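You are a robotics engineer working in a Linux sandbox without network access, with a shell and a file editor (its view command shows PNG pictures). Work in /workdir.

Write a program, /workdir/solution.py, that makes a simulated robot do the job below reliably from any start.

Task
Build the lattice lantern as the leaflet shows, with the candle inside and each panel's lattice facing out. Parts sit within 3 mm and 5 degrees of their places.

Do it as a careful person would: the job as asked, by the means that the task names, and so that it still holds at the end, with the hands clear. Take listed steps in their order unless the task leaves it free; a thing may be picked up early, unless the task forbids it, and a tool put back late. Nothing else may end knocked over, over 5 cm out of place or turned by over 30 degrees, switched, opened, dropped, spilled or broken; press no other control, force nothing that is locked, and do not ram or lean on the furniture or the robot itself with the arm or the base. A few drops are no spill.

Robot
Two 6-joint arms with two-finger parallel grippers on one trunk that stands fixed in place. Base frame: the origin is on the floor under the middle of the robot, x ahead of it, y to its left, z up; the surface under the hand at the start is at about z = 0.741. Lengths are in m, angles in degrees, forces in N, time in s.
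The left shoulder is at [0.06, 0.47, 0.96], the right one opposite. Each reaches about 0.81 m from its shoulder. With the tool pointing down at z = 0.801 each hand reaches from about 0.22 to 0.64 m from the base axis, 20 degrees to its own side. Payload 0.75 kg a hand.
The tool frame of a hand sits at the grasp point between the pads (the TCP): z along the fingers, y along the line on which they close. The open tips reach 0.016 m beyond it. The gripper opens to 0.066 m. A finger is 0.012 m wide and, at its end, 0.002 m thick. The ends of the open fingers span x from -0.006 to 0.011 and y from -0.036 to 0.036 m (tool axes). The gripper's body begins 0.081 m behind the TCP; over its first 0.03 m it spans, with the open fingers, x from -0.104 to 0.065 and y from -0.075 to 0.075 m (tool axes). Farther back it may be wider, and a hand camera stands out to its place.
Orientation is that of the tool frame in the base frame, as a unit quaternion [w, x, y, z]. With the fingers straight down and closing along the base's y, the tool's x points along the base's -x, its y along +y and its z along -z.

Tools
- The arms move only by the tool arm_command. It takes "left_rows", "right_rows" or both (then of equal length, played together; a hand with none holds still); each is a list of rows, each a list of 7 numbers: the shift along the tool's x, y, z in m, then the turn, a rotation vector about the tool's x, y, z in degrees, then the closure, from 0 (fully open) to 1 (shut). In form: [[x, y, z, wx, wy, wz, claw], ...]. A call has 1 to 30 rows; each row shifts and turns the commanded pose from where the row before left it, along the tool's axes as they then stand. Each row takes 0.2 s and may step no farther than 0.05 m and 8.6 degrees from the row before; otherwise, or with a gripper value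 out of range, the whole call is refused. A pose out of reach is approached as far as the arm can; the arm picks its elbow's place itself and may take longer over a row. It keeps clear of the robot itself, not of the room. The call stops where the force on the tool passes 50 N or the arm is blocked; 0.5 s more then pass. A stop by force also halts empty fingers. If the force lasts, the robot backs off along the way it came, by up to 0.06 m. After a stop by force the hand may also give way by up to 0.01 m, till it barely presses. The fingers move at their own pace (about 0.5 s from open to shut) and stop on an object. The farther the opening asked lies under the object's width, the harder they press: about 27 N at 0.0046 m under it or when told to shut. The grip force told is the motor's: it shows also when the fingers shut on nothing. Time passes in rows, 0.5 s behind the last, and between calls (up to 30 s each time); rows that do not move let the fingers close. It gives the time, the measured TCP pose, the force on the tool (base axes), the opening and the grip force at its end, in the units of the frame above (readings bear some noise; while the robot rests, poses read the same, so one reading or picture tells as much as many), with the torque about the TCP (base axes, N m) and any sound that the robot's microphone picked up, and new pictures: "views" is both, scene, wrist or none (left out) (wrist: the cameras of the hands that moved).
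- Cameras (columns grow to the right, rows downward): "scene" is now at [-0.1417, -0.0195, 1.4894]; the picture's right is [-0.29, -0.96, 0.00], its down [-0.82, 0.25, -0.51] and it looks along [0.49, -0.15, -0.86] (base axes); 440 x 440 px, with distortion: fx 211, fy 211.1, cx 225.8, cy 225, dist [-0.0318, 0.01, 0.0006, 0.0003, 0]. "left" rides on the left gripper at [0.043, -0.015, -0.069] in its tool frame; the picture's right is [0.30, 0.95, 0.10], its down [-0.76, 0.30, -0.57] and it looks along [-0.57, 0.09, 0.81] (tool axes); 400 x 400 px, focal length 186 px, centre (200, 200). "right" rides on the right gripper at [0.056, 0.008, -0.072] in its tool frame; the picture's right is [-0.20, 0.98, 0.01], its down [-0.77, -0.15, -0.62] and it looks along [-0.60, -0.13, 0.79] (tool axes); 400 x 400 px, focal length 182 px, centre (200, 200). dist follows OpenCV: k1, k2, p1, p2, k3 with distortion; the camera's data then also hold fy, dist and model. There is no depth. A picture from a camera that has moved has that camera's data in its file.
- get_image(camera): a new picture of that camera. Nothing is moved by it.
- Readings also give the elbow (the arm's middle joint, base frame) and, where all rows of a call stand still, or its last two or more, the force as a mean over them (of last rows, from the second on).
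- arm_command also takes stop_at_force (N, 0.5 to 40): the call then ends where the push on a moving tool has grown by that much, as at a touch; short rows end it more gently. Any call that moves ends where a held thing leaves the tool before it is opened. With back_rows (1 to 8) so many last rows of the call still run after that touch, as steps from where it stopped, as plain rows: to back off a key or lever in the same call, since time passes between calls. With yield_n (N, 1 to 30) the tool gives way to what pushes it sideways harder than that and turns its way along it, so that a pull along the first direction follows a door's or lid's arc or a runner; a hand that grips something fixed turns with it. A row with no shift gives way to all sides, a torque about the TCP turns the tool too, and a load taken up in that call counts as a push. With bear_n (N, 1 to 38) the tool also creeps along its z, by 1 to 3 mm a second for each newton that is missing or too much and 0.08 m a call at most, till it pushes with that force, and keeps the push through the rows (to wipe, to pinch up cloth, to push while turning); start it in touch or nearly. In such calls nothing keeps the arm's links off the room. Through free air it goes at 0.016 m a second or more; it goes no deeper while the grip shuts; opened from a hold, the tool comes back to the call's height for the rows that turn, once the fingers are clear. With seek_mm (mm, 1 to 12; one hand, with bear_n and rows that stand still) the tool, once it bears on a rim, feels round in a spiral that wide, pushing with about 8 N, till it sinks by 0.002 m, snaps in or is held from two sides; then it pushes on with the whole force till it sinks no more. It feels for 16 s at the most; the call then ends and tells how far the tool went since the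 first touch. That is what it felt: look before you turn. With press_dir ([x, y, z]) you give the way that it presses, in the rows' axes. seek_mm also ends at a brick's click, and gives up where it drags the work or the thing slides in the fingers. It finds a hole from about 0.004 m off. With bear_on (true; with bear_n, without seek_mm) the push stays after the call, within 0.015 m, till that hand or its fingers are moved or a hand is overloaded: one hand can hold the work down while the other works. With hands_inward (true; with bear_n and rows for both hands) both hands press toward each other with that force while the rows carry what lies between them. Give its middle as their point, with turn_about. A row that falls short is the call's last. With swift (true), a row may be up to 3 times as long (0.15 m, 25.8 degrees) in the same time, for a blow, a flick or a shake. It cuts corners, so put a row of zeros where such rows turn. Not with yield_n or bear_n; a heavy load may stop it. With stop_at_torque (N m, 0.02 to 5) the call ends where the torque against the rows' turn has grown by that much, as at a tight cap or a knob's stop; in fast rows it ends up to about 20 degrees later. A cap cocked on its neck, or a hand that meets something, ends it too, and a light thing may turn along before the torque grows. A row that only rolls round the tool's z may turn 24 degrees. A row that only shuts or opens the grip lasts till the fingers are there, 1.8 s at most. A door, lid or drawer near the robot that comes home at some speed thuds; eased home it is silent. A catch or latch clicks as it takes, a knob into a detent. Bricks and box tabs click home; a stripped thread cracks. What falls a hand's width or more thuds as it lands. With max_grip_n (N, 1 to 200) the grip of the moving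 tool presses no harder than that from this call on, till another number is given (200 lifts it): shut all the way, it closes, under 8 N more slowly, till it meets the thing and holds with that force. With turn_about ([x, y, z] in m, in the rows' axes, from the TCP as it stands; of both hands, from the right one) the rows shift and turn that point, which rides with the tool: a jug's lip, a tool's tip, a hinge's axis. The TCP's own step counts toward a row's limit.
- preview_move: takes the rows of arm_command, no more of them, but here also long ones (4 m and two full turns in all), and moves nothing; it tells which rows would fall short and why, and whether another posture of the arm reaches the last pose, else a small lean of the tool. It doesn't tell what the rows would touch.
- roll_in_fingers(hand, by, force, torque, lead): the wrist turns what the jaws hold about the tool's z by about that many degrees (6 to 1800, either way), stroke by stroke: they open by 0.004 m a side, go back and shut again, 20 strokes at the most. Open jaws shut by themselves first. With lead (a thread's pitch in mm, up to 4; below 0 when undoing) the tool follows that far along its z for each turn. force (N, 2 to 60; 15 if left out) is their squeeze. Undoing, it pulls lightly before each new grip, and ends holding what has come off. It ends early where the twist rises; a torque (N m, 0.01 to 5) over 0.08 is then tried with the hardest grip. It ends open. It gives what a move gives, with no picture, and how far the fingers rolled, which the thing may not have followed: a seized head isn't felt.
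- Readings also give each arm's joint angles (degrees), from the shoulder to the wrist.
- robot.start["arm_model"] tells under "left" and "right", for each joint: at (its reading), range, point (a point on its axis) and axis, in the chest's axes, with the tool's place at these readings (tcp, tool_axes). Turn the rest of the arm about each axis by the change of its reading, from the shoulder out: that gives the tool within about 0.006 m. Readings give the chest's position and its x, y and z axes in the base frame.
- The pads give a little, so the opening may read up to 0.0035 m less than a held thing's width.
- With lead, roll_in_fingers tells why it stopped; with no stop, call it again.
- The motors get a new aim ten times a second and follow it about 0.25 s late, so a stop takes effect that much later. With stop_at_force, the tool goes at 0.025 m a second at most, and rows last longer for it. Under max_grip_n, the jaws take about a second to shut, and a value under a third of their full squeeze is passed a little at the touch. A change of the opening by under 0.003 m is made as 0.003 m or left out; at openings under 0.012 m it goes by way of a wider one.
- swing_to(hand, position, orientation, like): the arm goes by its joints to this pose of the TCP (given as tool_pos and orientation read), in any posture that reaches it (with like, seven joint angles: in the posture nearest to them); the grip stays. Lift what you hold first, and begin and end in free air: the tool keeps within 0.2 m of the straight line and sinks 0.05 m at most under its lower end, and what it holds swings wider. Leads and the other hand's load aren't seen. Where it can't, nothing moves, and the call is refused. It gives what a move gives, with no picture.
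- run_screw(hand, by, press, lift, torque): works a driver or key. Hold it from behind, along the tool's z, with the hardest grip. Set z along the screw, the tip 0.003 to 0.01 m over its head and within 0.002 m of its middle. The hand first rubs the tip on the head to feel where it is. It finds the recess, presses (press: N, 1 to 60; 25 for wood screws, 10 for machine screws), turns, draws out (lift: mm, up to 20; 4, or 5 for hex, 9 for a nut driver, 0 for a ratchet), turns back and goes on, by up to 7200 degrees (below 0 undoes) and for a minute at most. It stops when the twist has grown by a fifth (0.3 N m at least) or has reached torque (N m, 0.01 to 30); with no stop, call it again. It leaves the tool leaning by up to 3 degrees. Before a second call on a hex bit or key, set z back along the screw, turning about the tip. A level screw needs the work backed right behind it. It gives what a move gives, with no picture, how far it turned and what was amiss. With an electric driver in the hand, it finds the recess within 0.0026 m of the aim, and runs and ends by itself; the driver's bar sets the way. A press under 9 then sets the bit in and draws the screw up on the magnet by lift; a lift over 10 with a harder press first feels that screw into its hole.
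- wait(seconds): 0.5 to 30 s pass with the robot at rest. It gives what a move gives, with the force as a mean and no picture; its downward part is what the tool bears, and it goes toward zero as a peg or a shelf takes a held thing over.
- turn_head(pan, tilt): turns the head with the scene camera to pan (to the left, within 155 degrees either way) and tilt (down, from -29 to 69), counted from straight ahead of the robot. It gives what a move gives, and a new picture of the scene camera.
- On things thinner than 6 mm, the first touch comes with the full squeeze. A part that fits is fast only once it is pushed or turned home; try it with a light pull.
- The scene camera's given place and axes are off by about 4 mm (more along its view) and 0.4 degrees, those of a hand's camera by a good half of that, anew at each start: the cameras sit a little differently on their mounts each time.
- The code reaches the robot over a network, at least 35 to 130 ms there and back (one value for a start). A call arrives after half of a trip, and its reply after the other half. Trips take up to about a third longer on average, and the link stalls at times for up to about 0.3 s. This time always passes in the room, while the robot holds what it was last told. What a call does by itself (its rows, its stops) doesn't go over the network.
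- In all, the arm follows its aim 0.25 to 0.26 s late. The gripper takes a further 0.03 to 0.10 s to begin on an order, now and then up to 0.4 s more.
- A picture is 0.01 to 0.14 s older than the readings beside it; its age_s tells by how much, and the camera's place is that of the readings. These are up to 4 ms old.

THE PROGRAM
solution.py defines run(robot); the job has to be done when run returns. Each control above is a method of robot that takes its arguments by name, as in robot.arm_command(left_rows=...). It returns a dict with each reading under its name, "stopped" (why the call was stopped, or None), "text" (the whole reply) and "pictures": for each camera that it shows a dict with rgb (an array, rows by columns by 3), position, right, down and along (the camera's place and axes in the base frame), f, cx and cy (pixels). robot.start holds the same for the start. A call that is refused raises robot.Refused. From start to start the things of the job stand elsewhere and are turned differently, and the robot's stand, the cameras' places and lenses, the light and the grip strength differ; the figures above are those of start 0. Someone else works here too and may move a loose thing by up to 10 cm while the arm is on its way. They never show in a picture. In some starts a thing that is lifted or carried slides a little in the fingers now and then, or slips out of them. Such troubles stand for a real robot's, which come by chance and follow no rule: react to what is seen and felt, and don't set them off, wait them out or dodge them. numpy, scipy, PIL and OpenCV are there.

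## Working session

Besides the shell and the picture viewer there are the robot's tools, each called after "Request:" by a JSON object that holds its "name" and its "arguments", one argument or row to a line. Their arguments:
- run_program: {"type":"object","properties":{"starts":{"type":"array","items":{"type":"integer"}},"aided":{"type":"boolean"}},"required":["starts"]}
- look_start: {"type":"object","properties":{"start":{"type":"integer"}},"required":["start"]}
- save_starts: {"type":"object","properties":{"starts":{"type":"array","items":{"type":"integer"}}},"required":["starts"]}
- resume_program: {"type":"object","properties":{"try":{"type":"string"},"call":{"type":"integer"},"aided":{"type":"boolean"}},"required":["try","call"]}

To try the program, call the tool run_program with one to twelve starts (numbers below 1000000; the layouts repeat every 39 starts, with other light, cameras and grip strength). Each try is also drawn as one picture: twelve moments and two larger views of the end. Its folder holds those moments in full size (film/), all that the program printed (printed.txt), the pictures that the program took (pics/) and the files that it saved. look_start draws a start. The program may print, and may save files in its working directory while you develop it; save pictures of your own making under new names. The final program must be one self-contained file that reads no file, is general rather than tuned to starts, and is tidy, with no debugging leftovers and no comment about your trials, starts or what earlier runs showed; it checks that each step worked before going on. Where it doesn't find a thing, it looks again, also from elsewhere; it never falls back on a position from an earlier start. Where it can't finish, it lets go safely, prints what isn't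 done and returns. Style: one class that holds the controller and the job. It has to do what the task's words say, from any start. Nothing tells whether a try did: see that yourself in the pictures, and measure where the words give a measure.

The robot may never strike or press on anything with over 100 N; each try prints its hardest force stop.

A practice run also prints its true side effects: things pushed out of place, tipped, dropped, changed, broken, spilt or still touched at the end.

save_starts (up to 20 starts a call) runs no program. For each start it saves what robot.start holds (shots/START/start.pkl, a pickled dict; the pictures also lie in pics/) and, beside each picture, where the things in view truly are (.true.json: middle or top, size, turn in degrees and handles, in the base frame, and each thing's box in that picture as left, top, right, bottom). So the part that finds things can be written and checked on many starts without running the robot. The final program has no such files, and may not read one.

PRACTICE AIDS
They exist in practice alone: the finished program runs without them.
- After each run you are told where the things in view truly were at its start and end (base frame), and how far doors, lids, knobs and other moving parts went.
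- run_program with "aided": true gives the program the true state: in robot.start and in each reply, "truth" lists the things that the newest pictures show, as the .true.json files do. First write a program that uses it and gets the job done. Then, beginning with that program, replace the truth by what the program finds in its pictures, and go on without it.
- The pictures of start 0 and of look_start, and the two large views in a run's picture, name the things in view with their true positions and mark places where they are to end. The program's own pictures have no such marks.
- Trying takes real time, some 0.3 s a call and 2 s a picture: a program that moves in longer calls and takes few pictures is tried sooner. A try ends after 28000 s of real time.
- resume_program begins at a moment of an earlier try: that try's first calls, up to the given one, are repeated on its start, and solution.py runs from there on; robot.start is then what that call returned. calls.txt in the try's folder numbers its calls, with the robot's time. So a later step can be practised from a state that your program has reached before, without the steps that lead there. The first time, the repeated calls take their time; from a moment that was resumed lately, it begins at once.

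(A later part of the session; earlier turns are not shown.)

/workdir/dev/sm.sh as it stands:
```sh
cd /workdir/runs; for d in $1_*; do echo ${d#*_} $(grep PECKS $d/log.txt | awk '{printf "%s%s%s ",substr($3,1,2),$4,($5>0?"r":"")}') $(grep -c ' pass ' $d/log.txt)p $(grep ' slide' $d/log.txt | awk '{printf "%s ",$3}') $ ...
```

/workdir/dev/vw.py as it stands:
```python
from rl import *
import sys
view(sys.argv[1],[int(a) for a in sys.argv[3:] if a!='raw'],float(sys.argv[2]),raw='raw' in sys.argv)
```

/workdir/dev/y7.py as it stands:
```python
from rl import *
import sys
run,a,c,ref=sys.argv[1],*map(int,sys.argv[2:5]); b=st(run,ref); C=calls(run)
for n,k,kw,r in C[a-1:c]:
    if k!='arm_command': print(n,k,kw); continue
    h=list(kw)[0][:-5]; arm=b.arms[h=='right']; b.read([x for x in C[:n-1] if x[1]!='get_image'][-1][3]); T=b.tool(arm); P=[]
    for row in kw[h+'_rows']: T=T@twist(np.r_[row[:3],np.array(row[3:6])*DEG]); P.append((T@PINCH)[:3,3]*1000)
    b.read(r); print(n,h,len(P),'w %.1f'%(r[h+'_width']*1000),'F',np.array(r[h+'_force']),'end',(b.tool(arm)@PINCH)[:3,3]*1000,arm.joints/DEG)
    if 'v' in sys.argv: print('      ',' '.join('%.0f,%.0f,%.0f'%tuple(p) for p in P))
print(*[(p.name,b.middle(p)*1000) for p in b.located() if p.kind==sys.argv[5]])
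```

Request:
{"name": "run_program", "arguments": {
  "starts": [24,27,29,31,32,34,35,37,38,40,42,43]
}}

```text
start 24: the program ran to its end; ended at 2242 s after 841 calls; force stops 0; side effects: none; picture: runs/028_start24/film.png
truly, at the start (base frame, m): lantern base middle [0.437, -0.008, 0.759], turned -64.0 degrees; grooved post middle [0.489, 0.2, 0.83], turned -169.0 degrees; grooved post middle [0.558, 0.199, 0.83], turned -1.0 degrees; grooved post middle [0.488, 0.131, 0.83], turned 1.0 degrees; grooved post middle [0.557, 0.13, 0.83], turned 12.0 degrees; lattice panel middle [0.4, -0.202, 0.812], turned 66.0 degrees; lattice panel middle [0.451, -0.224, 0.812], turned -114.0 degrees; lattice panel middle [0.501, -0.247, 0.812], turned 66.0 degrees; lattice panel middle [0.551, -0.269, 0.812], turned 66.0 degrees; battery candle middle [0.574, -0.093, 0.767], turned 38.0 degrees; top rail middle [0.333, -0.425, 0.755], turned 171.0 degrees; top rail middle [0.27, -0.077, 0.755], turned 86.0 degrees; dark handle bar middle [0.316, 0.184, 0.759], turned -73.0 degrees; panel holder middle [0.476, -0.236, 0.762], turned -114.0 degrees; post holder middle [0.523, 0.165, 0.762], turned -91.0 degrees; candleholder middle [0.461, -0.523, 0.773], turned -38.0 degrees
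truly, at the end (base frame, m): lantern base middle [0.413, -0.013, 0.759], turned -96.0 degrees; grooved post middle [0.459, -0.069, 0.824], turned 85.0 degrees; grooved post middle [0.323, 0.005, 0.778], turned 100.0 degrees; grooved post middle [0.574, 0.051, 0.758], turned 65.0 degrees; grooved post middle [0.138, -0.112, 0.056], turned -45.0 degrees; lattice panel middle [0.359, -0.05, 0.824], turned -61.0 degrees; lattice panel middle [0.45, -0.224, 0.812], turned -114.0 degrees; lattice panel middle [0.523, -0.063, 0.763], turned 1.0 degrees; lattice panel middle [0.551, -0.269, 0.812], turned 66.0 degrees; battery candle middle [0.412, -0.014, 0.784], turned -4.0 degrees; top rail middle [0.333, -0.425, 0.755], turned 171.0 degrees; top rail middle [0.27, -0.077, 0.755], turned 86.0 degrees; dark handle bar middle [0.316, 0.184, 0.759], turned -73.0 degrees; candleholder middle [0.461, -0.523, 0.773], turned -38.0 degrees; candleholder middle [0.356, -0.574, 0.773], turned -57.0 degrees; panel holder middle [0.476, -0.236, 0.762], turned -114.0 degrees
truly, parts that move: display tray left ear turns from 90 (shut) to 0 (open) degrees: -0 at the start, -0 to -0 on the way, -0 at the end
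370 Trouble: base 1 is not where it was
401 Trouble: base 1 is nowhere to be seen
430 Trouble: base 1 is nowhere to be seen
462 Trouble: base 1 is nowhere to be seen
492 Trouble: base 1 is nowhere to be seen
523 Trouble: base 1 is nowhere to be seen
554 Trouble: base 1 is nowhere to be seen
585 Trouble: base 1 is nowhere to be seen
614 Trouble: base 1 is nowhere to be seen
643 Trouble: base 1 is nowhere to be seen
672 Trouble: base 1 is nowhere to be seen
704 Trouble: base 1 is nowhere to be seen
734 Trouble: base 1 is nowhere to be seen
764 Trouble: base 1 is nowhere to be seen
801 Trouble: base 1 is nowhere to be seen
833 Trouble: base 1 is nowhere to be seen
841 Not fitted: panel 1, panel 3, panel 4, rail 1, rail 2, handle 1
fitted 6

start 27: the program ran to its end; ended at 1599 s after 659 calls; force stops 0; side effects: none; picture: runs/028_start27/film.png
truly, at the start (base frame, m): lantern base middle [0.485, -0.07, 0.749], turned 35.0 degrees; grooved post middle [0.534, 0.223, 0.827], turned -11.0 degrees; grooved post middle [0.606, 0.201, 0.827], turned 159.0 degrees; grooved post middle [0.511, 0.151, 0.827], turned 163.0 degrees; grooved post middle [0.583, 0.129, 0.827], turned 176.0 degrees; lattice panel middle [0.322, -0.225, 0.807], turned 83.0 degrees; lattice panel middle [0.382, -0.232, 0.807], turned 83.0 degrees; lattice panel middle [0.442, -0.239, 0.807], turned 83.0 degrees; lattice panel middle [0.502, -0.246, 0.807], turned 83.0 degrees; battery candle middle [0.323, 0.018, 0.758], turned 89.0 degrees; top rail middle [0.334, 0.262, 0.745], turned 101.0 degrees; top rail middle [0.409, -0.347, 0.745], turned 1.0 degrees; dark handle bar middle [0.426, 0.139, 0.749], turned -106.0 degrees; panel holder middle [0.412, -0.236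, 0.753], turned -97.0 degrees
truly, at the end (base frame, m): lantern base middle [0.363, -0.051, 0.749], turned 4.0 degrees; grooved post middle [0.311, -0.111, 0.821], turned 4.0 degrees; grooved post middle [0.415, 0.009, 0.821], turned -176.0 degrees; grooved post middle [0.303, 0.001, 0.821], turned -86.0 degrees; grooved post middle [0.423, -0.103, 0.821], turned 94.0 degrees; lattice panel middle [0.36, 0.005, 0.82], turned -176.0 degrees; lattice panel middle [0.419, -0.046, 0.82], turned 94.0 degrees; lattice panel middle [0.367, -0.107, 0.82], turned 4.0 degrees; lattice panel middle [0.307, -0.054, 0.82], turned -86.0 degrees; battery candle middle [0.363, -0.051, 0.776], turned 110.0 degrees; top rail middle [0.307, -0.054, 0.887], turned -86.0 degrees; top rail middle [0.419, -0.047, 0.887], turned -86.0 degrees; dark handle bar middle [0.363, -0.05, 0.896], turned 4.0 degrees; candleholder middle [0.394, -0.539, 0.762], turned -82.0 degrees; candleholder middle [0.274, -0.572, 0.766], turned 8.0 degrees; panel holder middle [0.412, -0.236, 0.753], turned -97.0 degrees
195 Trouble: post 1 has left its place
fitted 12

start 29: the program ran to its end; ended at 1431 s after 617 calls; force stops 0; side effects: none; picture: runs/028_start29/film.png
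truly, at the start (base frame, m): lantern base middle [0.481, -0.012, 0.742], turned 172.0 degrees; grooved post middle [0.49, 0.286, 0.816], turned 102.0 degrees; grooved post middle [0.561, 0.291, 0.816], turned -89.0 degrees; grooved post middle [0.495, 0.214, 0.816], turned 171.0 degrees; grooved post middle [0.567, 0.219, 0.816], turned -4.0 degrees; lattice panel middle [0.364, -0.166, 0.797], turned 53.0 degrees; lattice panel middle [0.41, -0.2, 0.797], turned 53.0 degrees; lattice panel middle [0.456, -0.235, 0.797], turned 53.0 degrees; lattice panel middle [0.501, -0.27, 0.797], turned 53.0 degrees; battery candle middle [0.309, -0.02, 0.75], turned 69.0 degrees; top rail middle [0.324, 0.227, 0.738], turned 96.0 degrees; top rail middle [0.341, -0.392, 0.738], turned -10.0 degrees; dark handle bar middle [0.408, 0.23, 0.742], turned 93.0 degrees; panel holder middle [0.433, -0.218, 0.745], turned -127.0 degrees
truly, at the end (base frame, m): lantern base middle [0.359, -0.014, 0.742], turned -173.0 degrees; grooved post middle [0.405, 0.046, 0.809], turned -173.0 degrees; grooved post middle [0.3, 0.032, 0.809], turned -83.0 degrees; grooved post middle [0.419, -0.06, 0.809], turned 97.0 degrees; grooved post middle [0.313, -0.073, 0.809], turned 7.0 degrees; lattice panel middle [0.352, 0.039, 0.809], turned -173.0 degrees; lattice panel middle [0.307, -0.02, 0.809], turned -83.0 degrees; lattice panel middle [0.412, -0.007, 0.809], turned 97.0 degrees; lattice panel middle [0.366, -0.066, 0.809], turned 8.0 degrees; battery candle middle [0.358, -0.013, 0.767], turned 23.0 degrees; top rail middle [0.352, 0.039, 0.873], turned 7.0 degrees; top rail middle [0.366, -0.067, 0.873], turned 8.0 degrees; dark handle bar middle [0.359, -0.014, 0.881], turned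 97.0 degrees; candleholder middle [0.492, -0.462, 0.76], turned -105.0 degrees; candleholder middle [0.32, -0.589, 0.755], turned -82.0 degrees; panel holder middle [0.433, -0.218, 0.745], turned -127.0 degrees
fitted 12

start 31: the program ran to its end; ended at 1458 s after 638 calls; force stops 0; side effects: none; picture: runs/028_start31/film.png
truly, at the start (base frame, m): lantern base middle [0.414, -0.075, 0.754], turned 81.0 degrees; grooved post middle [0.453, 0.21, 0.826], turned 97.0 degrees; grooved post middle [0.523, 0.205, 0.826], turned 99.0 degrees; grooved post middle [0.448, 0.139, 0.826], turned 176.0 degrees; grooved post middle [0.519, 0.134, 0.826], turned -17.0 degrees; lattice panel middle [0.332, -0.253, 0.808], turned 85.0 degrees; lattice panel middle [0.388, -0.258, 0.808], turned 85.0 degrees; lattice panel middle [0.445, -0.262, 0.808], turned 85.0 degrees; lattice panel middle [0.501, -0.267, 0.808], turned -94.0 degrees; battery candle middle [0.582, -0.024, 0.762], turned 68.0 degrees; top rail middle [0.333, 0.248, 0.75], turned -61.0 degrees; top rail middle [0.353, 0.043, 0.75], turned -6.0 degrees; dark handle bar middle [0.575, -0.174, 0.754], turned 73.0 degrees; post holder middle [0.486, 0.172, 0.757], turned -94.0 degrees; panel holder middle [0.416, -0.26, 0.757], turned -95.0 degrees
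truly, at the end (base frame, m): lantern base middle [0.339, -0.072, 0.754], turned 82.0 degrees; grooved post middle [0.294, -0.012, 0.82], turned -99.0 degrees; grooved post middle [0.383, -0.131, 0.82], turned 82.0 degrees; grooved post middle [0.398, -0.027, 0.82], turned 172.0 degrees; grooved post middle [0.279, -0.116, 0.82], turned -9.0 degrees; lattice panel middle [0.346, -0.02, 0.82], turned 172.0 degrees; lattice panel middle [0.391, -0.08, 0.82], turned 82.0 degrees; lattice panel middle [0.331, -0.124, 0.82], turned -8.0 degrees; lattice panel middle [0.287, -0.065, 0.82], turned -98.0 degrees; top rail middle [0.391, -0.079, 0.883], turned 82.0 degrees; top rail middle [0.287, -0.064, 0.883], turned 82.0 degrees; dark handle bar middle [0.339, -0.072, 0.891], turned 172.0 degrees; panel holder middle [0.416, -0.26, 0.757], turned -95.0 degrees; candleholder middle [0.262, -0.595, 0.772], turned -45.0 degrees; candleholder middle [0.472, -0.604, 0.764], turned -144.0 degrees; post holder middle [0.485, 0.173, 0.757], turned -94.0 degrees
571 Trouble: handle 1 does not sit in its seat
fitted 12

start 32: the program ran to its end; ended at 1490 s after 649 calls; force stops 0; side effects: none; picture: runs/028_start32/film.png
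truly, at the start (base frame, m): lantern base middle [0.484, -0.098, 0.75], turned -96.0 degrees; grooved post middle [0.519, 0.184, 0.822], turned -124.0 degrees; grooved post middle [0.582, 0.153, 0.822], turned 51.0 degrees; grooved post middle [0.488, 0.121, 0.822], turned 154.0 degrees; grooved post middle [0.551, 0.09, 0.822], turned -103.0 degrees; lattice panel middle [0.35, -0.265, 0.803], turned 85.0 degrees; lattice panel middle [0.407, -0.27, 0.803], turned 85.0 degrees; lattice panel middle [0.463, -0.274, 0.803], turned -95.0 degrees; lattice panel middle [0.519, -0.278, 0.803], turned 85.0 degrees; battery candle middle [0.274, -0.149, 0.758], turned 158.0 degrees; top rail middle [0.356, 0.071, 0.746], turned 26.0 degrees; top rail middle [0.272, -0.464, 0.746], turned 48.0 degrees; dark handle bar middle [0.353, 0.223, 0.75], turned -78.0 degrees; panel holder middle [0.435, -0.272, 0.753], turned -95.0 degrees; post holder middle [0.535, 0.137, 0.753], turned -116.0 degrees; leaflet middle [0.733, 0.015, 0.87], turned -95.0 degrees
truly, at the end (base frame, m): lantern base middle [0.363, -0.037, 0.75], turned -66.0 degrees; grooved post middle [0.432, -0.063, 0.816], turned 114.0 degrees; grooved post middle [0.336, -0.106, 0.816], turned 24.0 degrees; grooved post middle [0.294, -0.01, 0.816], turned -66.0 degrees; grooved post middle [0.389, 0.032, 0.816], turned -156.0 degrees; lattice panel middle [0.41, -0.015, 0.815], turned 114.0 degrees; lattice panel middle [0.341, 0.011, 0.815], turned -156.0 degrees; lattice panel middle [0.384, -0.085, 0.815], turned 24.0 degrees; lattice panel middle [0.315, -0.057, 0.815], turned -66.0 degrees; top rail middle [0.341, 0.011, 0.878], turned -156.0 degrees; top rail middle [0.384, -0.084, 0.878], turned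 -156.0 degrees; dark handle bar middle [0.362, -0.036, 0.886], turned 114.0 degrees; panel holder middle [0.435, -0.272, 0.753], turned -95.0 degrees; candleholder middle [0.403, -0.605, 0.765], turned -159.0 degrees; candleholder middle [0.291, -0.603, 0.762], turned -80.0 degrees
truly, parts that move: display tray left ear turns from 90 (shut) to 0 (open) degrees: -0 at the start, -0 to -0 on the way, -0 at the end
fitted 12

start 34: the program ran to its end; ended at 1568 s after 678 calls; force stops 0; side effects: none; picture: runs/028_start34/film.png
truly, at the start (base frame, m): lantern base middle [0.521, 0.007, 0.746], turned 170.0 degrees; grooved post middle [0.536, 0.237, 0.819], turned -171.0 degrees; grooved post middle [0.607, 0.233, 0.819], turned -107.0 degrees; grooved post middle [0.532, 0.166, 0.819], turned 177.0 degrees; grooved post middle [0.603, 0.162, 0.819], turned -8.0 degrees; lattice panel middle [0.309, -0.166, 0.801], turned 87.0 degrees; lattice panel middle [0.366, -0.169, 0.801], turned 87.0 degrees; lattice panel middle [0.422, -0.172, 0.801], turned 87.0 degrees; lattice panel middle [0.479, -0.175, 0.801], turned -93.0 degrees; battery candle middle [0.37, 0.18, 0.754], turned 17.0 degrees; top rail middle [0.37, 0.04, 0.742], turned 38.0 degrees; top rail middle [0.478, -0.348, 0.742], turned -133.0 degrees; dark handle bar middle [0.386, 0.332, 0.746], turned -31.0 degrees; panel holder middle [0.394, -0.171, 0.749], turned -93.0 degrees; post holder middle [0.57, 0.199, 0.749], turned -93.0 degrees
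truly, at the end (base frame, m): lantern base middle [0.347, -0.009, 0.746], turned 179.0 degrees; grooved post middle [0.295, 0.046, 0.813], turned -91.0 degrees; grooved post middle [0.401, 0.043, 0.813], turned 179.0 degrees; grooved post middle [0.399, -0.062, 0.813], turned 89.0 degrees; grooved post middle [0.293, -0.06, 0.813], turned -1.0 degrees; lattice panel middle [0.4, -0.009, 0.813], turned 89.0 degrees; lattice panel middle [0.295, -0.007, 0.813], turned -91.0 degrees; lattice panel middle [0.346, -0.061, 0.813], turned -1.0 degrees; lattice panel middle [0.348, 0.044, 0.813], turned 179.0 degrees; battery candle middle [0.346, -0.008, 0.772], turned 75.0 degrees; top rail middle [0.348, 0.044, 0.876], turned -1.0 degrees; top rail middle [0.346, -0.061, 0.876], turned 179.0 degrees; dark handle bar middle [0.347, -0.009, 0.884], turned 89.0 degrees; candleholder middle [0.352, -0.467, 0.757], turned -111.0 degrees; candleholder middle [0.463, -0.478, 0.763], turned -2.0 degrees; display tray left ear middle [0.465, -0.607, 0.736], turned to -0.0 degrees (shut 90.0, open 0.0)
truly, parts that move: display tray left ear turns from 90 (shut) to 0 (open) degrees: -0 at the start, -0 to -0 on the way, -0 at the end
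290 Trouble: post 4 has left its place
fitted 12

start 35: the program ran to its end; ended at 1329 s after 588 calls; force stops 0; side effects: none; picture: runs/028_start35/film.png
truly, at the start (base frame, m): lantern base middle [0.366, 0.01, 0.755], turned -179.0 degrees; grooved post middle [0.568, 0.237, 0.823], turned -176.0 degrees; grooved post middle [0.634, 0.243, 0.823], turned -92.0 degrees; grooved post middle [0.574, 0.171, 0.823], turned -71.0 degrees; grooved post middle [0.64, 0.178, 0.823], turned -161.0 degrees; lattice panel middle [0.387, -0.16, 0.805], turned 83.0 degrees; lattice panel middle [0.439, -0.166, 0.805], turned 83.0 degrees; lattice panel middle [0.492, -0.172, 0.805], turned 83.0 degrees; lattice panel middle [0.544, -0.178, 0.805], turned 84.0 degrees; battery candle middle [0.544, 0.1, 0.762], turned -128.0 degrees; top rail middle [0.461, 0.334, 0.751], turned 20.0 degrees; top rail middle [0.399, -0.31, 0.751], turned 27.0 degrees; dark handle bar middle [0.364, 0.187, 0.755], turned 104.0 degrees; panel holder middle [0.465, -0.169, 0.758], turned -97.0 degrees; post holder middle [0.604, 0.207, 0.758], turned -85.0 degrees
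truly, at the end (base frame, m): lantern base middle [0.366, 0.01, 0.755], turned 180.0 degrees; grooved post middle [0.317, 0.059, 0.817], turned -90.0 degrees; grooved post middle [0.415, 0.059, 0.817], turned 180.0 degrees; grooved post middle [0.317, -0.039, 0.817], turned 0.0 degrees; grooved post middle [0.415, -0.04, 0.817], turned 90.0 degrees; lattice panel middle [0.317, 0.01, 0.817], turned -90.0 degrees; lattice panel middle [0.366, 0.059, 0.817], turned 180.0 degrees; lattice panel middle [0.415, 0.009, 0.817], turned 90.0 degrees; lattice panel middle [0.366, -0.039, 0.817], turned 0.0 degrees; top rail middle [0.366, 0.059, 0.876], turned 180.0 degrees; top rail middle [0.366, -0.039, 0.876], turned 180.0 degrees; dark handle bar middle [0.366, 0.01, 0.883], turned 90.0 degrees; candleholder middle [0.367, -0.597, 0.767], turned -113.0 degrees; candleholder middle [0.487, -0.565, 0.767], turned -143.0 degrees; display tray left wall middle [0.408, -0.657, 0.746], turned to -0.0 degrees (shut 90.0, open 0.0); panel holder middle [0.466, -0.169, 0.758], turned -96.0 degrees
truly, parts that move: display tray left wall turns from 90 (shut) to 0 (open) degrees: -0 at the start, -0 to -0 on the way, -0 at the end
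fitted 12

start 37: the program ran to its end; ended at 1662 s after 703 calls; force stops 0; side effects: none; picture: runs/028_start37/film.png
truly, at the start (base frame, m): lantern base middle [0.509, 0.007, 0.751], turned 151.0 degrees; grooved post middle [0.501, 0.258, 0.829], turned 7.0 degrees; grooved post middle [0.576, 0.25, 0.829], turned 161.0 degrees; grooved post middle [0.492, 0.183, 0.829], turned -175.0 degrees; grooved post middle [0.567, 0.175, 0.829], turned -20.0 degrees; lattice panel middle [0.386, -0.218, 0.809], turned 99.0 degrees; lattice panel middle [0.445, -0.208, 0.809], turned 99.0 degrees; lattice panel middle [0.505, -0.199, 0.809], turned 99.0 degrees; lattice panel middle [0.565, -0.189, 0.809], turned 99.0 degrees; battery candle middle [0.294, -0.15, 0.76], turned 16.0 degrees; top rail middle [0.646, 0.156, 0.747], turned -77.0 degrees; top rail middle [0.403, -0.375, 0.747], turned 9.0 degrees; dark handle bar middle [0.36, 0.196, 0.751], turned 130.0 degrees; post holder middle [0.534, 0.217, 0.754], turned -96.0 degrees; panel holder middle [0.475, -0.203, 0.754], turned -81.0 degrees
truly, at the end (base frame, m): lantern base middle [0.367, -0.033, 0.751], turned 179.0 degrees; grooved post middle [0.311, -0.089, 0.822], turned -1.0 degrees; grooved post middle [0.424, 0.022, 0.822], turned 179.0 degrees; grooved post middle [0.423, -0.09, 0.822], turned 89.0 degrees; grooved post middle [0.312, 0.023, 0.822], turned -91.0 degrees; lattice panel middle [0.369, 0.023, 0.822], turned 179.0 degrees; lattice panel middle [0.311, -0.033, 0.822], turned -91.0 degrees; lattice panel middle [0.367, -0.089, 0.822], turned -1.0 degrees; lattice panel middle [0.423, -0.033, 0.822], turned 89.0 degrees; top rail middle [0.423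, -0.034, 0.889], turned -91.0 degrees; top rail middle [0.311, -0.033, 0.889], turned -91.0 degrees; dark handle bar middle [0.367, -0.033, 0.897], turned 180.0 degrees; candleholder middle [0.396, -0.504, 0.763], turned -65.0 degrees; candleholder middle [0.506, -0.516, 0.766], turned -100.0 degrees; display tray left ear middle [0.417, -0.63, 0.741], turned to -0.0 degrees (shut 90.0, open 0.0); panel holder middle [0.475, -0.203, 0.754], turned -81.0 degrees
truly, parts that move: display tray left ear turns from 90 (shut) to 0 (open) degrees: -0 at the start, -0 to -0 on the way, -0 at the end
274 Trouble: post 2 has slipped out of the fingers
fitted 12

start 38: the program ran to its end; ended at 2214 s after 862 calls; force stops 0; side effects: none; picture: runs/028_start38/film.png
truly, at the start (base frame, m): lantern base middle [0.498, -0.051, 0.748], turned -153.0 degrees; grooved post middle [0.512, 0.227, 0.815], turned 85.0 degrees; grooved post middle [0.577, 0.225, 0.815], turned 92.0 degrees; grooved post middle [0.51, 0.162, 0.815], turned -15.0 degrees; grooved post middle [0.575, 0.16, 0.815], turned 75.0 degrees; lattice panel middle [0.419, -0.256, 0.798], turned 111.0 degrees; lattice panel middle [0.468, -0.237, 0.798], turned 111.0 degrees; lattice panel middle [0.517, -0.218, 0.798], turned 111.0 degrees; lattice panel middle [0.565, -0.199, 0.798], turned 111.0 degrees; battery candle middle [0.558, 0.096, 0.756], turned 85.0 degrees; top rail middle [0.372, 0.174, 0.745], turned 95.0 degrees; top rail middle [0.449, -0.344, 0.745], turned -8.0 degrees; dark handle bar middle [0.445, 0.183, 0.748], turned 96.0 degrees; panel holder middle [0.492, -0.228, 0.751], turned -69.0 degrees
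truly, at the end (base frame, m): lantern base middle [0.367, -0.054, 0.748], turned -169.0 degrees; grooved post middle [0.424, -0.093, 0.81], turned 101.0 degrees; grooved post middle [0.31, -0.016, 0.81], turned -79.0 degrees; grooved post middle [0.329, -0.111, 0.81], turned 11.0 degrees; lattice panel middle [0.376, -0.102, 0.809], turned 11.0 degrees; lattice panel middle [0.32, -0.064, 0.809], turned -79.0 degrees; lattice panel middle [0.415, -0.045, 0.809], turned 101.0 degrees; battery candle middle [0.367, -0.054, 0.772], turned -50.0 degrees; top rail middle [0.358, -0.007, 0.867], turned 11.0 degrees; top rail middle [0.377, -0.102, 0.867], turned -169.0 degrees; dark handle bar middle [0.367, -0.055, 0.875], turned 101.0 degrees; candleholder middle [0.324, -0.639, 0.764], turned -5.0 degrees; candleholder middle [0.528, -0.572, 0.761], turned -152.0 degrees; panel holder middle [0.491, -0.228, 0.751], turned -69.0 degrees; post holder middle [0.542, 0.194, 0.751], turned -92.0 degrees
52 Trouble: base 1 is not where it was
696 Trouble: handle 1 does not go into its seat
780 Trouble: handle 1 does not go into its seat
fitted 12

start 40: the program ran to its end; ended at 1642 s after 687 calls; force stops 0; side effects: none; picture: runs/028_start40/film.png
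truly, at the start (base frame, m): lantern base middle [0.49, 0.023, 0.745], turned 81.0 degrees; grooved post middle [0.493, 0.272, 0.816], turned -80.0 degrees; grooved post middle [0.561, 0.267, 0.816], turned -4.0 degrees; grooved post middle [0.489, 0.203, 0.816], turned 73.0 degrees; grooved post middle [0.557, 0.199, 0.816], turned 73.0 degrees; lattice panel middle [0.332, -0.24, 0.798], turned -99.0 degrees; lattice panel middle [0.386, -0.249, 0.797], turned 81.0 degrees; lattice panel middle [0.44, -0.257, 0.797], turned -98.0 degrees; lattice panel middle [0.494, -0.265, 0.797], turned 81.0 degrees; battery candle middle [0.298, 0.223, 0.753], turned 114.0 degrees; top rail middle [0.516, -0.141, 0.741], turned -179.0 degrees; top rail middle [0.365, 0.298, 0.741], turned -37.0 degrees; dark handle bar middle [0.368, 0.136, 0.745], turned 96.0 degrees; post holder middle [0.525, 0.235, 0.748], turned -94.0 degrees; panel holder middle [0.413, -0.253, 0.748], turned -99.0 degrees
truly, at the end (base frame, m): lantern base middle [0.351, -0.058, 0.745], turned 95.0 degrees; grooved post middle [0.397, -0.003, 0.81], turned -175.0 degrees; grooved post middle [0.305, -0.113, 0.81], turned 5.0 degrees; grooved post middle [0.296, -0.012, 0.81], turned -85.0 degrees; grooved post middle [0.406, -0.104, 0.81], turned 95.0 degrees; lattice panel middle [0.346, -0.008, 0.809], turned -175.0 degrees; lattice panel middle [0.402, -0.054, 0.809], turned 95.0 degrees; lattice panel middle [0.301, -0.063, 0.809], turned -85.0 degrees; lattice panel middle [0.355, -0.109, 0.809], turned 5.0 degrees; battery candle middle [0.351, -0.059, 0.77], turned -58.0 degrees; top rail middle [0.402, -0.053, 0.87], turned -85.0 degrees; top rail middle [0.3, -0.063, 0.87], turned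 95.0 degrees; dark handle bar middle [0.351, -0.058, 0.878], turned -175.0 degrees; candleholder middle [0.381, -0.588, 0.758], turned -55.0 degrees; panel holder middle [0.413, -0.253, 0.748], turned -99.0 degrees; candleholder middle [0.527, -0.543, 0.76], turned -158.0 degrees
fitted 12

start 42: the program ran to its end; ended at 3208 s after 1248 calls; force stops 0; side effects: none; picture: runs/028_start42/film.png
truly, at the start (base frame, m): lantern base middle [0.438, -0.021, 0.756], turned 116.0 degrees; grooved post middle [0.423, 0.297, 0.828], turned -82.0 degrees; grooved post middle [0.493, 0.291, 0.828], turned 99.0 degrees; grooved post middle [0.417, 0.227, 0.828], turned 73.0 degrees; grooved post middle [0.487, 0.222, 0.828], turned 79.0 degrees; lattice panel middle [0.361, -0.246, 0.81], turned 103.0 degrees; lattice panel middle [0.416, -0.234, 0.81], turned 103.0 degrees; lattice panel middle [0.47, -0.222, 0.81], turned 103.0 degrees; lattice panel middle [0.525, -0.21, 0.81], turned 103.0 degrees; battery candle middle [0.488, 0.127, 0.764], turned 10.0 degrees; top rail middle [0.322, 0.31, 0.752], turned -144.0 degrees; top rail middle [0.637, 0.298, 0.752], turned -151.0 degrees; dark handle bar middle [0.589, -0.267, 0.756], turned -96.0 degrees; panel holder middle [0.443, -0.228, 0.759], turned -77.0 degrees; post holder middle [0.455, 0.259, 0.759], turned -94.0 degrees; leaflet middle [0.751, 0.046, 0.873], turned -92.0 degrees
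truly, at the end (base frame, m): lantern base middle [0.367, -0.014, 0.756], turned 99.0 degrees; grooved post middle [0.324, -0.076, 0.823], turned 9.0 degrees; grooved post middle [0.41, 0.045, 0.822], turned -171.0 degrees; grooved post middle [0.428, -0.06, 0.823], turned 99.0 degrees; grooved post middle [0.307, 0.029, 0.822], turned -81.0 degrees; lattice panel middle [0.359, 0.037, 0.822], turned -171.0 degrees; lattice panel middle [0.376, -0.068, 0.822], turned 8.0 degrees; lattice panel middle [0.315, -0.023, 0.822], turned -81.0 degrees; lattice panel middle [0.419, -0.007, 0.822], turned 100.0 degrees; battery candle middle [0.367, -0.015, 0.781], turned -38.0 degrees; top rail middle [0.359, 0.037, 0.884], turned 9.0 degrees; top rail middle [0.368, -0.017, 0.826], turned 142.0 degrees; dark handle bar middle [0.505, 0.013, 0.751], turned -90.0 degrees; candleholder middle [0.393, -0.507, 0.774], turned -82.0 degrees; post holder middle [0.456, 0.26, 0.759], turned -94.0 degrees; panel holder middle [0.442, -0.228, 0.759], turned -77.0 degrees
truly, parts that move: display tray left wall turns from 90 (shut) to 0 (open) degrees: -0 at the start, -0 to -0 on the way, -0 at the end; display tray left ear turns from 90 (shut) to 0 (open) degrees: -0 at the start, -0 to -0 on the way, -0 at the end
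465 Trouble: panel 3 does not go into its seat
676 Trouble: rail 2 does not sit in its seat
850 Trouble: base 1 is not where it was
881 Trouble: base 1 cannot be made out
908 Trouble: base 1 is not where it was
939 Trouble: base 1 cannot be made out
967 Trouble: base 1 cannot be made out
995 Trouble: base 1 cannot be made out
1023 Trouble: base 1 cannot be made out
1051 Trouble: base 1 cannot be made out
1081 Trouble: base 1 is not where it was
1129 Trouble: base 1 is nowhere to be seen
1157 Trouble: base 1 cannot be made out
1185 Trouble: base 1 cannot be made out
1213 Trouble: base 1 cannot be made out
1241 Trouble: base 1 cannot be made out
1248 Not fitted: rail 2, handle 1
fitted 10

start 43: the program ran to its end; ended at 2597 s after 1113 calls; force stops 0; side effects: none; picture: runs/028_start43/film.png
truly, at the start (base frame, m): lantern base middle [0.448, 0.095, 0.744], turned -11.0 degrees; grooved post middle [0.357, 0.308, 0.814], turned -16.0 degrees; grooved post middle [0.421, 0.286, 0.814], turned -12.0 degrees; grooved post middle [0.336, 0.244, 0.814], turned 78.0 degrees; grooved post middle [0.4, 0.223, 0.814], turned 58.0 degrees; lattice panel middle [0.338, -0.163, 0.796], turned 95.0 degrees; lattice panel middle [0.392, -0.159, 0.796], turned 95.0 degrees; lattice panel middle [0.446, -0.154, 0.796], turned 95.0 degrees; lattice panel middle [0.5, -0.149, 0.796], turned 95.0 degrees; battery candle middle [0.277, -0.149, 0.752], turned 75.0 degrees; top rail middle [0.508, 0.347, 0.74], turned 110.0 degrees; top rail middle [0.388, -0.318, 0.74], turned -157.0 degrees; dark handle bar middle [0.248, 0.035, 0.744], turned -88.0 degrees; panel holder middle [0.419, -0.156, 0.747], turned -85.0 degrees; post holder middle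 [0.379, 0.265, 0.747], turned -108.0 degrees; candleholder middle [0.391, -0.428, 0.762], turned 14.0 degrees
truly, at the end (base frame, m): lantern base middle [0.342, -0.018, 0.744], turned 2.0 degrees; grooved post middle [0.391, 0.034, 0.808], turned -178.0 degrees; grooved post middle [0.291, 0.031, 0.808], turned -88.0 degrees; grooved post middle [0.294, -0.069, 0.808], turned 2.0 degrees; grooved post middle [0.394, -0.066, 0.808], turned 92.0 degrees; lattice panel middle [0.293, -0.019, 0.807], turned -88.0 degrees; lattice panel middle [0.345, -0.068, 0.807], turned 2.0 degrees; lattice panel middle [0.393, -0.016, 0.807], turned 92.0 degrees; battery candle middle [0.342, -0.018, 0.768], turned -171.0 degrees; top rail middle [0.341, 0.032, 0.868], turned 2.0 degrees; top rail middle [0.344, -0.068, 0.868], turned 2.0 degrees; dark handle bar middle [0.342, -0.018, 0.875], turned -88.0 degrees; candleholder middle [0.391, -0.428, 0.762], turned 14.0 degrees; candleholder middle [0.286, -0.526, 0.755], turned -110.0 degrees; post holder middle [0.377, 0.266, 0.747], turned -108.0 degrees; display tray left ear middle [0.374, -0.596, 0.735], turned to -0.0 degrees (shut 90.0, open 0.0)
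truly, parts that move: display tray left ear turns from 90 (shut) to 0 (open) degrees: -0 at the start, -0 to -0 on the way, -0 at the end
402 Trouble: base 1 is not where it was
543 Trouble: rail 1 is not where it was
658 Trouble: the left hand has missed handle 1
676 Trouble: the left hand has missed handle 1
710 Trouble: the left hand has missed handle 1
744 Trouble: the left hand has missed handle 1
778 Trouble: the left hand has missed handle 1
813 Trouble: the left hand has missed handle 1
848 Trouble: the left hand has missed handle 1
864 Trouble: the left arm was stopped: stopped in row 4 (left hand): the arm was blocked (hand on the robot's body); the commanded pose is now the measured one
896 Trouble: the left hand has missed handle 1
930 Trouble: the left hand has missed handle 1
963 Trouble: the left hand has missed handle 1
998 Trouble: the left hand has missed handle 1
1032 Trouble: the left hand has missed handle 1
fitted 12
```

```bash
cd /workdir/dev; sh sm.sh 028; awk '$1>=335 && $1<=385' ../runs/028_start24/log.txt | grep -v "refit panel [0-9] 0.[3-9][0-9] \[.\{1,4\} .\{1,4\} .\{1,4\} .*xx" | cut -c1-150 | tail -42
```

```text
start24 ca1 po1r po2r po1r po1 pa2 pa2 0p base 841 END fitted 6 cpu 268
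start27 ca1 po2r po1 po1 po1 pa2 pa2 pa2 pa2 ra1 ra1 ha1r 0p base base 659 END fitted 12 cpu 96
start29 ca1 po1r po1r po1 po1 pa2 pa2 pa2 pa2 ra1 ra1 ha1r 0p base base 617 END fitted 12 cpu 70
start31 ca1 po1 po1 po1 po1 pa2 pa2 pa2 pa2 ra1 ra1 ha1 ha4r 0p base 638 END fitted 12 cpu 70
start32 ca1 po1 po2r po1 po1 pa2r pa2 pa4r pa2 ra2 ra1 ha4r 0p base 649 END fitted 12 cpu 72
start34 ca1 po2r po1 po1 po1 pa3r pa2 pa2 pa2 ra1 ra1 ha1r 0p base base 678 END fitted 12 cpu 106
start35 ca1 po1 po1 po1 po1 pa2 pa3r pa2 pa2 ra1 ra1 ha1r 0p 588 END fitted 12 cpu 61
start37 ca1 po2r po1 po1 po1 pa2 pa2r pa2 pa2r ra1 ra2r ha1r 0p base 703 END fitted 12 cpu 95
start38 ca1 po2r po1r po1 po1 pa2 pa2 pa2 pa2 ra1 ra2r ha8r ha8r ha6r 0p base base 862 END fitted 12 cpu 87
start40 ca1 po2r po3r po1 po1r pa2 pa2r pa3 pa2 ra1 ra1 ha2r 0p base base 687 END fitted 12 cpu 78
start42 ca3r po1 po1 po1 po1 pa2r pa9r pa2 pa2 pa2 ra1 ra0 ra1r ra0r 1p base 1248 END fitted 10 cpu 263
start43 ca1 po1r po1 po2r po1 pa2 pa3r pa2 pa2 pa2 ra1 ra3r ha2r 0p base 1113 END fitted 12 cpu 220
335    confirm rack 1 0.55 [ 480.1 -231.3] 66.1
341   closed w=4.8 [-0.1  0.1  1.4 -0.1 -0.1 -0. ]
342  insert panel 4 right [ 0.  51.2 21.6]
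347   refit panel 4 0.58 [-0.  -0.2  0.6  0.1 -0.2 -0.3]
347    confirm base 1 0.45 [378.8 -24.4] 11.1 now [ -1.4   3.  138.1   0.3  -0.    0.2]
348       low  126.0 [ -0.4  -2.2 123.3  -0.4   0.2  -0. ]
350   refit panel 4 0.58 [ 0.  -0.   0.2 -0.1  0.  -0.1]
350    confirm base 1 0.44 [378.8 -24.4] 11.0 now [ -0.3  -2.1 123.6  -0.3   0.2   0. ]
355   refit panel 4 0.58 [ 0.   0.  -0.1 -0.1 -0.1 -0.3]
355    confirm base 1 0.44 [378.8 -24.3] 11.0 now [ -0.4   1.3 115.4   0.2   0.1   0.2]
355       peck 121 drift [-0. -0.] IN
362    missed left base 1:1
363   refit panel 4 0.55 [ 9.3 -1.2  0.8 -0.7 -5.3 -0.2]
363    confirm base 1 0.29 [387.2 -21.6] 9.8 now [ -0.4  -1.7 105.5  -0.5  -5.8   0.8]
363       peck 110 drift [-0. -0.] IN
364       low  85.5 [-3.2  1.7 86.4 -0.   0.   0. ]
365       low  66.4 [-2.9  0.7 69.2  0.1  0.1  0.4]
366       low  49.2 [-0.3  2.1 55.2  0.5 -0.3  0.3]
367       low  58.2 [ 2.9 -2.  60.7  0.3 -0.  -0.3]
368    missed left base 1:1 rail 1:1
369    missed right base 1:2
369   refit panel 4 0.40 [ 6.8  0.6 16.1  0.4 -1.   0.2]
369    confirm base 1 0.02 [387.2 -21.6] 9.8 now [ 9.4 -2.6 76.6  0.5 -0.5 -0.3]
369   PECKS panel 2 0
370    !! arm_command None ["right joints allow a turn about the tool's z of: [300.0, -40.0]", 'heard: thud, thud']
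370       low  137.0 [  3.4  -3.9 132.   -0.3   0.2  -0.5]
370 PRINT Trouble: base 1 is not where it was
376   detect base 1 scene 0.10 [414.5  -8.9]
380   refit base 1 0.20 [ 0.  0.  0.  0.  0. -0.]
383   detect base 1 scene 0.07 [413.2  -8.6]
385   detect base 1 left 0.02 [362.2  -4. ]
```

```bash
cd /workdir/dev; python y7.py 028_start24 355 370 355 panel | cut -c1-170; python vw.py 028_start24 1.2 354 362 368 355 363 369
```

```text
355 get_image {'camera': 'right'}
356 right 4 w 4.8 F [ 6.7 15.8  3. ] end [370.1  26.2 978.6] [  66.    37.5   50.8  -23.    79.1 -124.7]
357 right 5 w 4.8 F [-1.8 -4.2 -4.9] end [369.5  27.2 981.9] [  66.    37.6   50.   -22.8   79.6 -124.7]
358 right 5 w 4.8 F [ 6.9 15.2  3.7] end [370.6  26.8 978.5] [  65.9   37.6   50.8  -23.1   78.9 -124.7]
359 right 5 w 4.8 F [ 3.   4.7 -2.2] end [370.1  27.  979.1] [  65.9   37.5   50.7  -22.9   78.9 -124.7]
360 right 4 w 4.8 F [ 3.7  6.8 -2.1] end [370.3  26.8 980.5] [  65.9   37.3   50.8  -22.8   78.9 -124.8]
361 right 18 w 4.8 F [-0.9  0.4  5. ] end [369.2  26.6 972.6] [  66.1   37.3   52.3  -23.4   77.7 -123.8]
362 get_image {'camera': 'left'}
363 get_image {'camera': 'right'}
364 right 10 w 4.8 F [ -7.2 -12.6  -1.7] end [375.9  30.4 953.9] [  63.9   42.7   44.8  -17.8   82.3 -126.5]
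365 right 16 w 4.8 F [-0.9  3.3  6.5] end [376.6  29.2 936.7] [  63.7   42.1   49.1  -17.7   78.4 -126.1]
366 right 8 w 4.8 F [-2.9  2.8  9.3] end [378.3  30.4 922.7] [  63.6   42.3   51.5  -18.    75.4 -125.3]
367 right 6 w 4.8 F [-2.4 -5.4 -4.2] end [382.6  27.2 928.2] [  63.1   42.4   50.2  -17.8   76.9 -125.7]
368 get_image {'camera': 'left'}
369 get_image {'camera': 'right'}
370 right 12 w 4.8 F [ -6.8 -16.4  -6.1] end [377.7  26.1 983.6] [  63.5   43.9   36.7  -17.5   89.6 -128.4]
('panel 1', array([ 555.8, -264.3,  811. ])) ('panel 2', array([429.3, -14. , 822.8])) ('panel 3', array([ 455. , -219.9,  810.8])) ('panel 4', array([372.3,  24.9, 939. 
```

View /workdir/v/a.png

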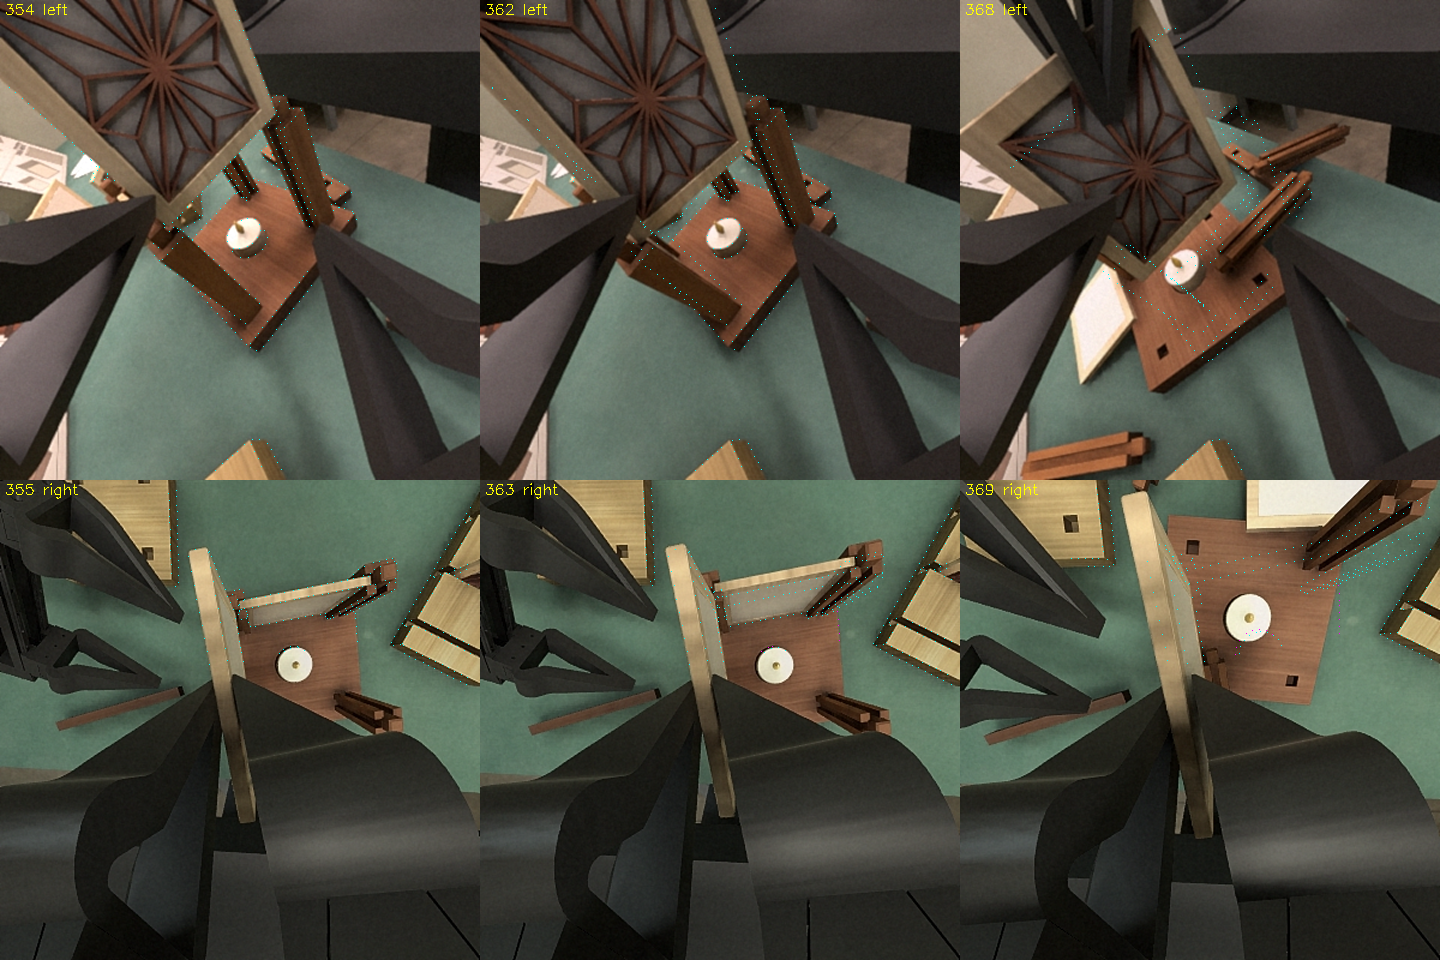

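```bash
cd /workdir/dev; awk '$1>=372 && $1<=470' ../runs/028_start42/log.txt | grep -v "  low" | cut -c1-130 | tail -52;  awk '$1>=645 && $1<=680' ../runs/028_start42/log.txt | cut -c1-130
```

```text
372   refit panel 3 0.48 [ 0.3  0.1 -0.2  0.  -0.2  0. ]
372  pick panel 3 right tilt 24 [  0.    0.  101.8] skew 0
375    confirm rack 1 0.50 [ 448.6 -224.9] 102.5
380   closed w=4.8 [ 0.   0.5  0.7 -0.1  0.2  0. ]
381  insert panel 3 right [51.9 -0.  22. ]
385   refit panel 3 0.51 [ 0.8 -2.5 -0.1 -1.4 -0.6  0.4]
385    confirm base 1 0.41 [381.  -13.4] 12.0 now [  2.4  -2.4 133.6  -1.5  -0.7  -0. ]
388   refit panel 3 0.52 [-0.2 -0.7  0.7 -0.3  0.1  0.3]
388    confirm base 1 0.40 [381.  -13.4] 11.9 now [ -0.4   1.1 126.   -0.3   0.1   0. ]
393   refit panel 3 0.51 [ 5.4 -5.5  2.5 -3.4 -3.1  1.1]
393    confirm base 1 0.39 [381.  -13.4] 11.9 now [  6.2  -5.1 117.4  -3.2  -2.6   1.4]
393       peck 121 drift [-0. -0.] IN
395       rub [ -1.8   1.2 110.1   0.5   0.5  -0.2]
401   refit panel 3 0.55 [-0.8 -0.   0.4 -0.2  0.4 -0.4]
401    confirm base 1 0.38 [380.6 -13.6] 12.1 now [ -2.   -0.3 116.6   0.2   0.7  -0.8]
401       peck 110 drift [-0. -0.] [-1.8  1.2]
405       rub [ -2.4   2.7 110.2   0.2   1.   -0.4]
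411   refit panel 3 0.54 [ 0.3 -0.5 -0.9 -0.2 -0.4  0. ]
411    confirm base 1 0.39 [380.7 -13.5] 12.2 now [ -0.7  -0.7 114.7  -0.4   0.2  -0.2]
411       peck 110 drift [-0.8  0.6] [-2.4  2.7]
413       rub [ -2.8   0.4 109.6   0.4   0.8   0. ]
419   refit panel 3 0.54 [-0.7 -0.   0.5 -0.1  0.3 -0.1]
419    confirm base 1 0.37 [380.5 -13.7] 12.1 now [ -2.8   0.3 116.1   0.1   0.5   0.4]
419       peck 110 drift [-0.6  1.3] [-2.8  0.4]
423       rub [ -0.    1.1 110.    0.4   0.4  -0.2]
429   refit panel 3 0.52 [-0.4 -0.4 -0.  -0.2  0.2  0. ]
429    confirm base 1 0.38 [380.4 -13.4] 12.4 now [  0.1  -1.1 113.5  -0.1   0.4  -0.5]
429       peck 110 drift [-0.7  0.5] [-0.   1.1]
431       rub [ -1.8   0.6 110.    0.6   0.3  -0.2]
437   refit panel 3 0.54 [-0.2 -0.4 -0.  -0.3 -0.2 -0.3]
437    confirm base 1 0.37 [380.5 -13.5] 12.3 now [ -0.8  -0.6 114.7  -0.1   0.1   0.3]
437       peck 110 drift [0.5 0.7] [-1.8  0.6]
440       rub [ -1.5   1.8 109.9   0.3   0.3   0.2]
446   refit panel 3 0.54 [-0.4 -0.1  0.3 -0.1  0.1 -0.1]
446    confirm base 1 0.39 [380.4 -13.5] 12.3 now [ -2.6  -0.3 116.7   0.1   0.5   0.7]
446       peck 110 drift [-0.5  0.2] [-1.5  1.8]
448       rub [ -3.5   0.1 110.1   0.3   0.6  -0.3]
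454   refit panel 3 0.53 [ 0.1 -0.1  0.8 -0.1 -0.  -0.3]
454    confirm base 1 0.39 [380.5 -13.4] 12.3 now [  0.4  -0.4 114.6  -0.4   0.1  -0.1]
454       peck 110 drift [-0.3  1.3] [-3.5  0.1]
458       rub [ -0.2   2.8 109.3   0.5   0.2  -0.1]
464   refit panel 3 0.52 [-1.2 -0.1  2.1 -0.1  0.4 -0.1]
464    confirm base 1 0.41 [380.4 -13.6] 12.4 now [ -2.3   0.5 115.6  -0.1   0.3   0.1]
464       peck 110 drift [-1.  -0.7] [-0.2  2.8]
464   PECKS panel 9 8
465 PRINT Trouble: panel 3 does not go into its seat
648    confirm rail 2 0.55 [642.6 303. ] 28.7
655   closed w=21.0 [ -4.2  -4.7  -3.3 -19.9  -0.1  -0.2]
656  insert rail 2 left [ -0.  -51.9 131.7]
661    missed left base 1:1
661   refit rail 2 0.21 [0. 0. 0. 0. 0. 0.]
661   refit rail 2 0.24 [-0.1  0.5 -0.7 -1.  -0.2  0.2]
661    confirm base 1 0.31 [381. -12.] 12.0 now [-4.   0.8 36.2 -7.4  1.6 -2.4]
662       low  19.0 [ 0.4 29.5  1.   4.8 -0.7 -0.2]
664    missed left base 1:1
664   refit rail 2 0.26 [ 1.1 -0.7  0.8  0.5  1.2 -0.6]
664    confirm base 1 0.39 [381.8 -12.1] 12.1 now [ 1.9 29.8  0.8  6.9  0.1  2.2]
664   PECKS rail 0 0
668    missed left base 1:1
668  check rail 2
668   refit rail 2 0.20 [0. 0. 0. 0. 0. 0.]
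671    missed right base 1:2
671   refit rail 2 0.15 [0. 0. 0. 0. 0. 0.]
674    missed right base 1:3
674   refit rail 2 0.12 [0. 0. 0. 0. 0. 0.]
676    missed right base 1:4
676 PRINT Trouble: rail 2 does not sit in its seat
676 === step rail cpu=63 s=0.9982 z=0.7432
679   detect base 1 scene 0.16 [372.7 -11.9]
```

```bash
cd /workdir/dev; awk '$1>=636 && $1<=648' ../runs/028_start42/log.txt | cut -c1-130; python y7.py 028_start42 648 668 661 rail | cut -c1-170; python vw.py 028_start42 1.2 660 663 667 661 664 668
```

```text
638  check rail 1
638   refit rail 1 0.45 [-0.   0.1  0.4  0.2 -0.4  0.1]
638  placed rail 1
638 === step rail cpu=59 s=0.9980 z=0.7433
644   refit rail 2 0.57 [ 0.5 -0.1  0.   0.   0.  -0.2]
644  pick rail 2 left tilt 48 [-14.    0.    9.9] skew -20
648    confirm rail 2 0.55 [642.6 303. ] 28.7
648 get_image {'camera': 'left'}
649 left 5 w 35.8 F [-11.6   8.2   1.6] end [608.9 267.4 783.8] [-34.5  62.2  52.2  46.4  76.9 -91.8]
650 left 6 w 35.8 F [ 3.8 -2.7  1.7] end [619.  280.3 770.7] [-32.9  63.4  52.5  47.7  74.3 -92.1]
651 left 6 w 35.8 F [-10.9   5.5   4.2] end [625.3 292.5 762.9] [-31.6  64.6  51.9  48.4  73.6 -91.9]
652 left 4 w 35.8 F [-11.8   6.1   3.6] end [630.7 296.7 758.5] [-30.9  65.7  50.5  48.5  73.2 -91.8]
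653 left 6 w 35.8 F [ 7.3 -3.7 -3.8] end [629.6 297.1 756.1] [-31.   65.4  51.7  48.9  72.4 -92.2]
654 left 6 w 35.8 F [-10.7   7.7   3.4] end [630.  295.6 757.6] [-31.   65.4  51.3  48.7  72.6 -92.2]
655 left 5 w 21.0 F [-11.2   8.1   3.6] end [630.5 295.7 759.1] [-31.1  65.4  51.   48.8  72.9 -92.1]
656 left 8 w 21.0 F [12.3 -7.1 -4.8] end [630.1 294.9 788.2] [-31.2  62.   52.3  48.4  74.4 -90.2]
657 left 30 w 21.0 F [-0.9 -0.8  1.6] end [ 373.7  -63.4 1044.4] [-72.2  50.   24.6  41.7  90.5 -83.4]
658 left 7 w 21.0 F [-0.9  2.   1. ] end [375.4 -66.6 927.1] [-72.2  60.7  25.4  41.8  90.5 -83.4]
659 right 17 w 66.1 F [-8.8 -3.7  0.5] end [ 424.  -131.9  911.1] [ 21.4  37.7  83.2  60.4  84.2 -18.5]
660 get_image {'camera': 'right'}
661 get_image {'camera': 'left'}
662 left 8 w 19.0 F [ 0.3 -3.8  9. ] end [373.9 -41.4 890.7] [-72.4  68.6  18.6  45.6  99.1 -76.5]
663 get_image {'camera': 'right'}
664 get_image {'camera': 'left'}
665 left 5 w 36.1 F [-1.4  2.5  4.8] end [371.2 -38.6 887.5] [-72.4  69.   18.2  44.9 100.2 -75.7]
666 left 10 w 36.1 F [-1.9 10.8  5.3] end [337.5 -33.2 908.9] [-75.3  68.9  14.6  45.9 108.  -71.3]
667 get_image {'camera': 'right'}
668 get_image {'camera': 'left'}
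('rail 1', array([370.3,  38.8, 882.3])) ('rail 2', array([350.7, -27.1, 900.8]))
```

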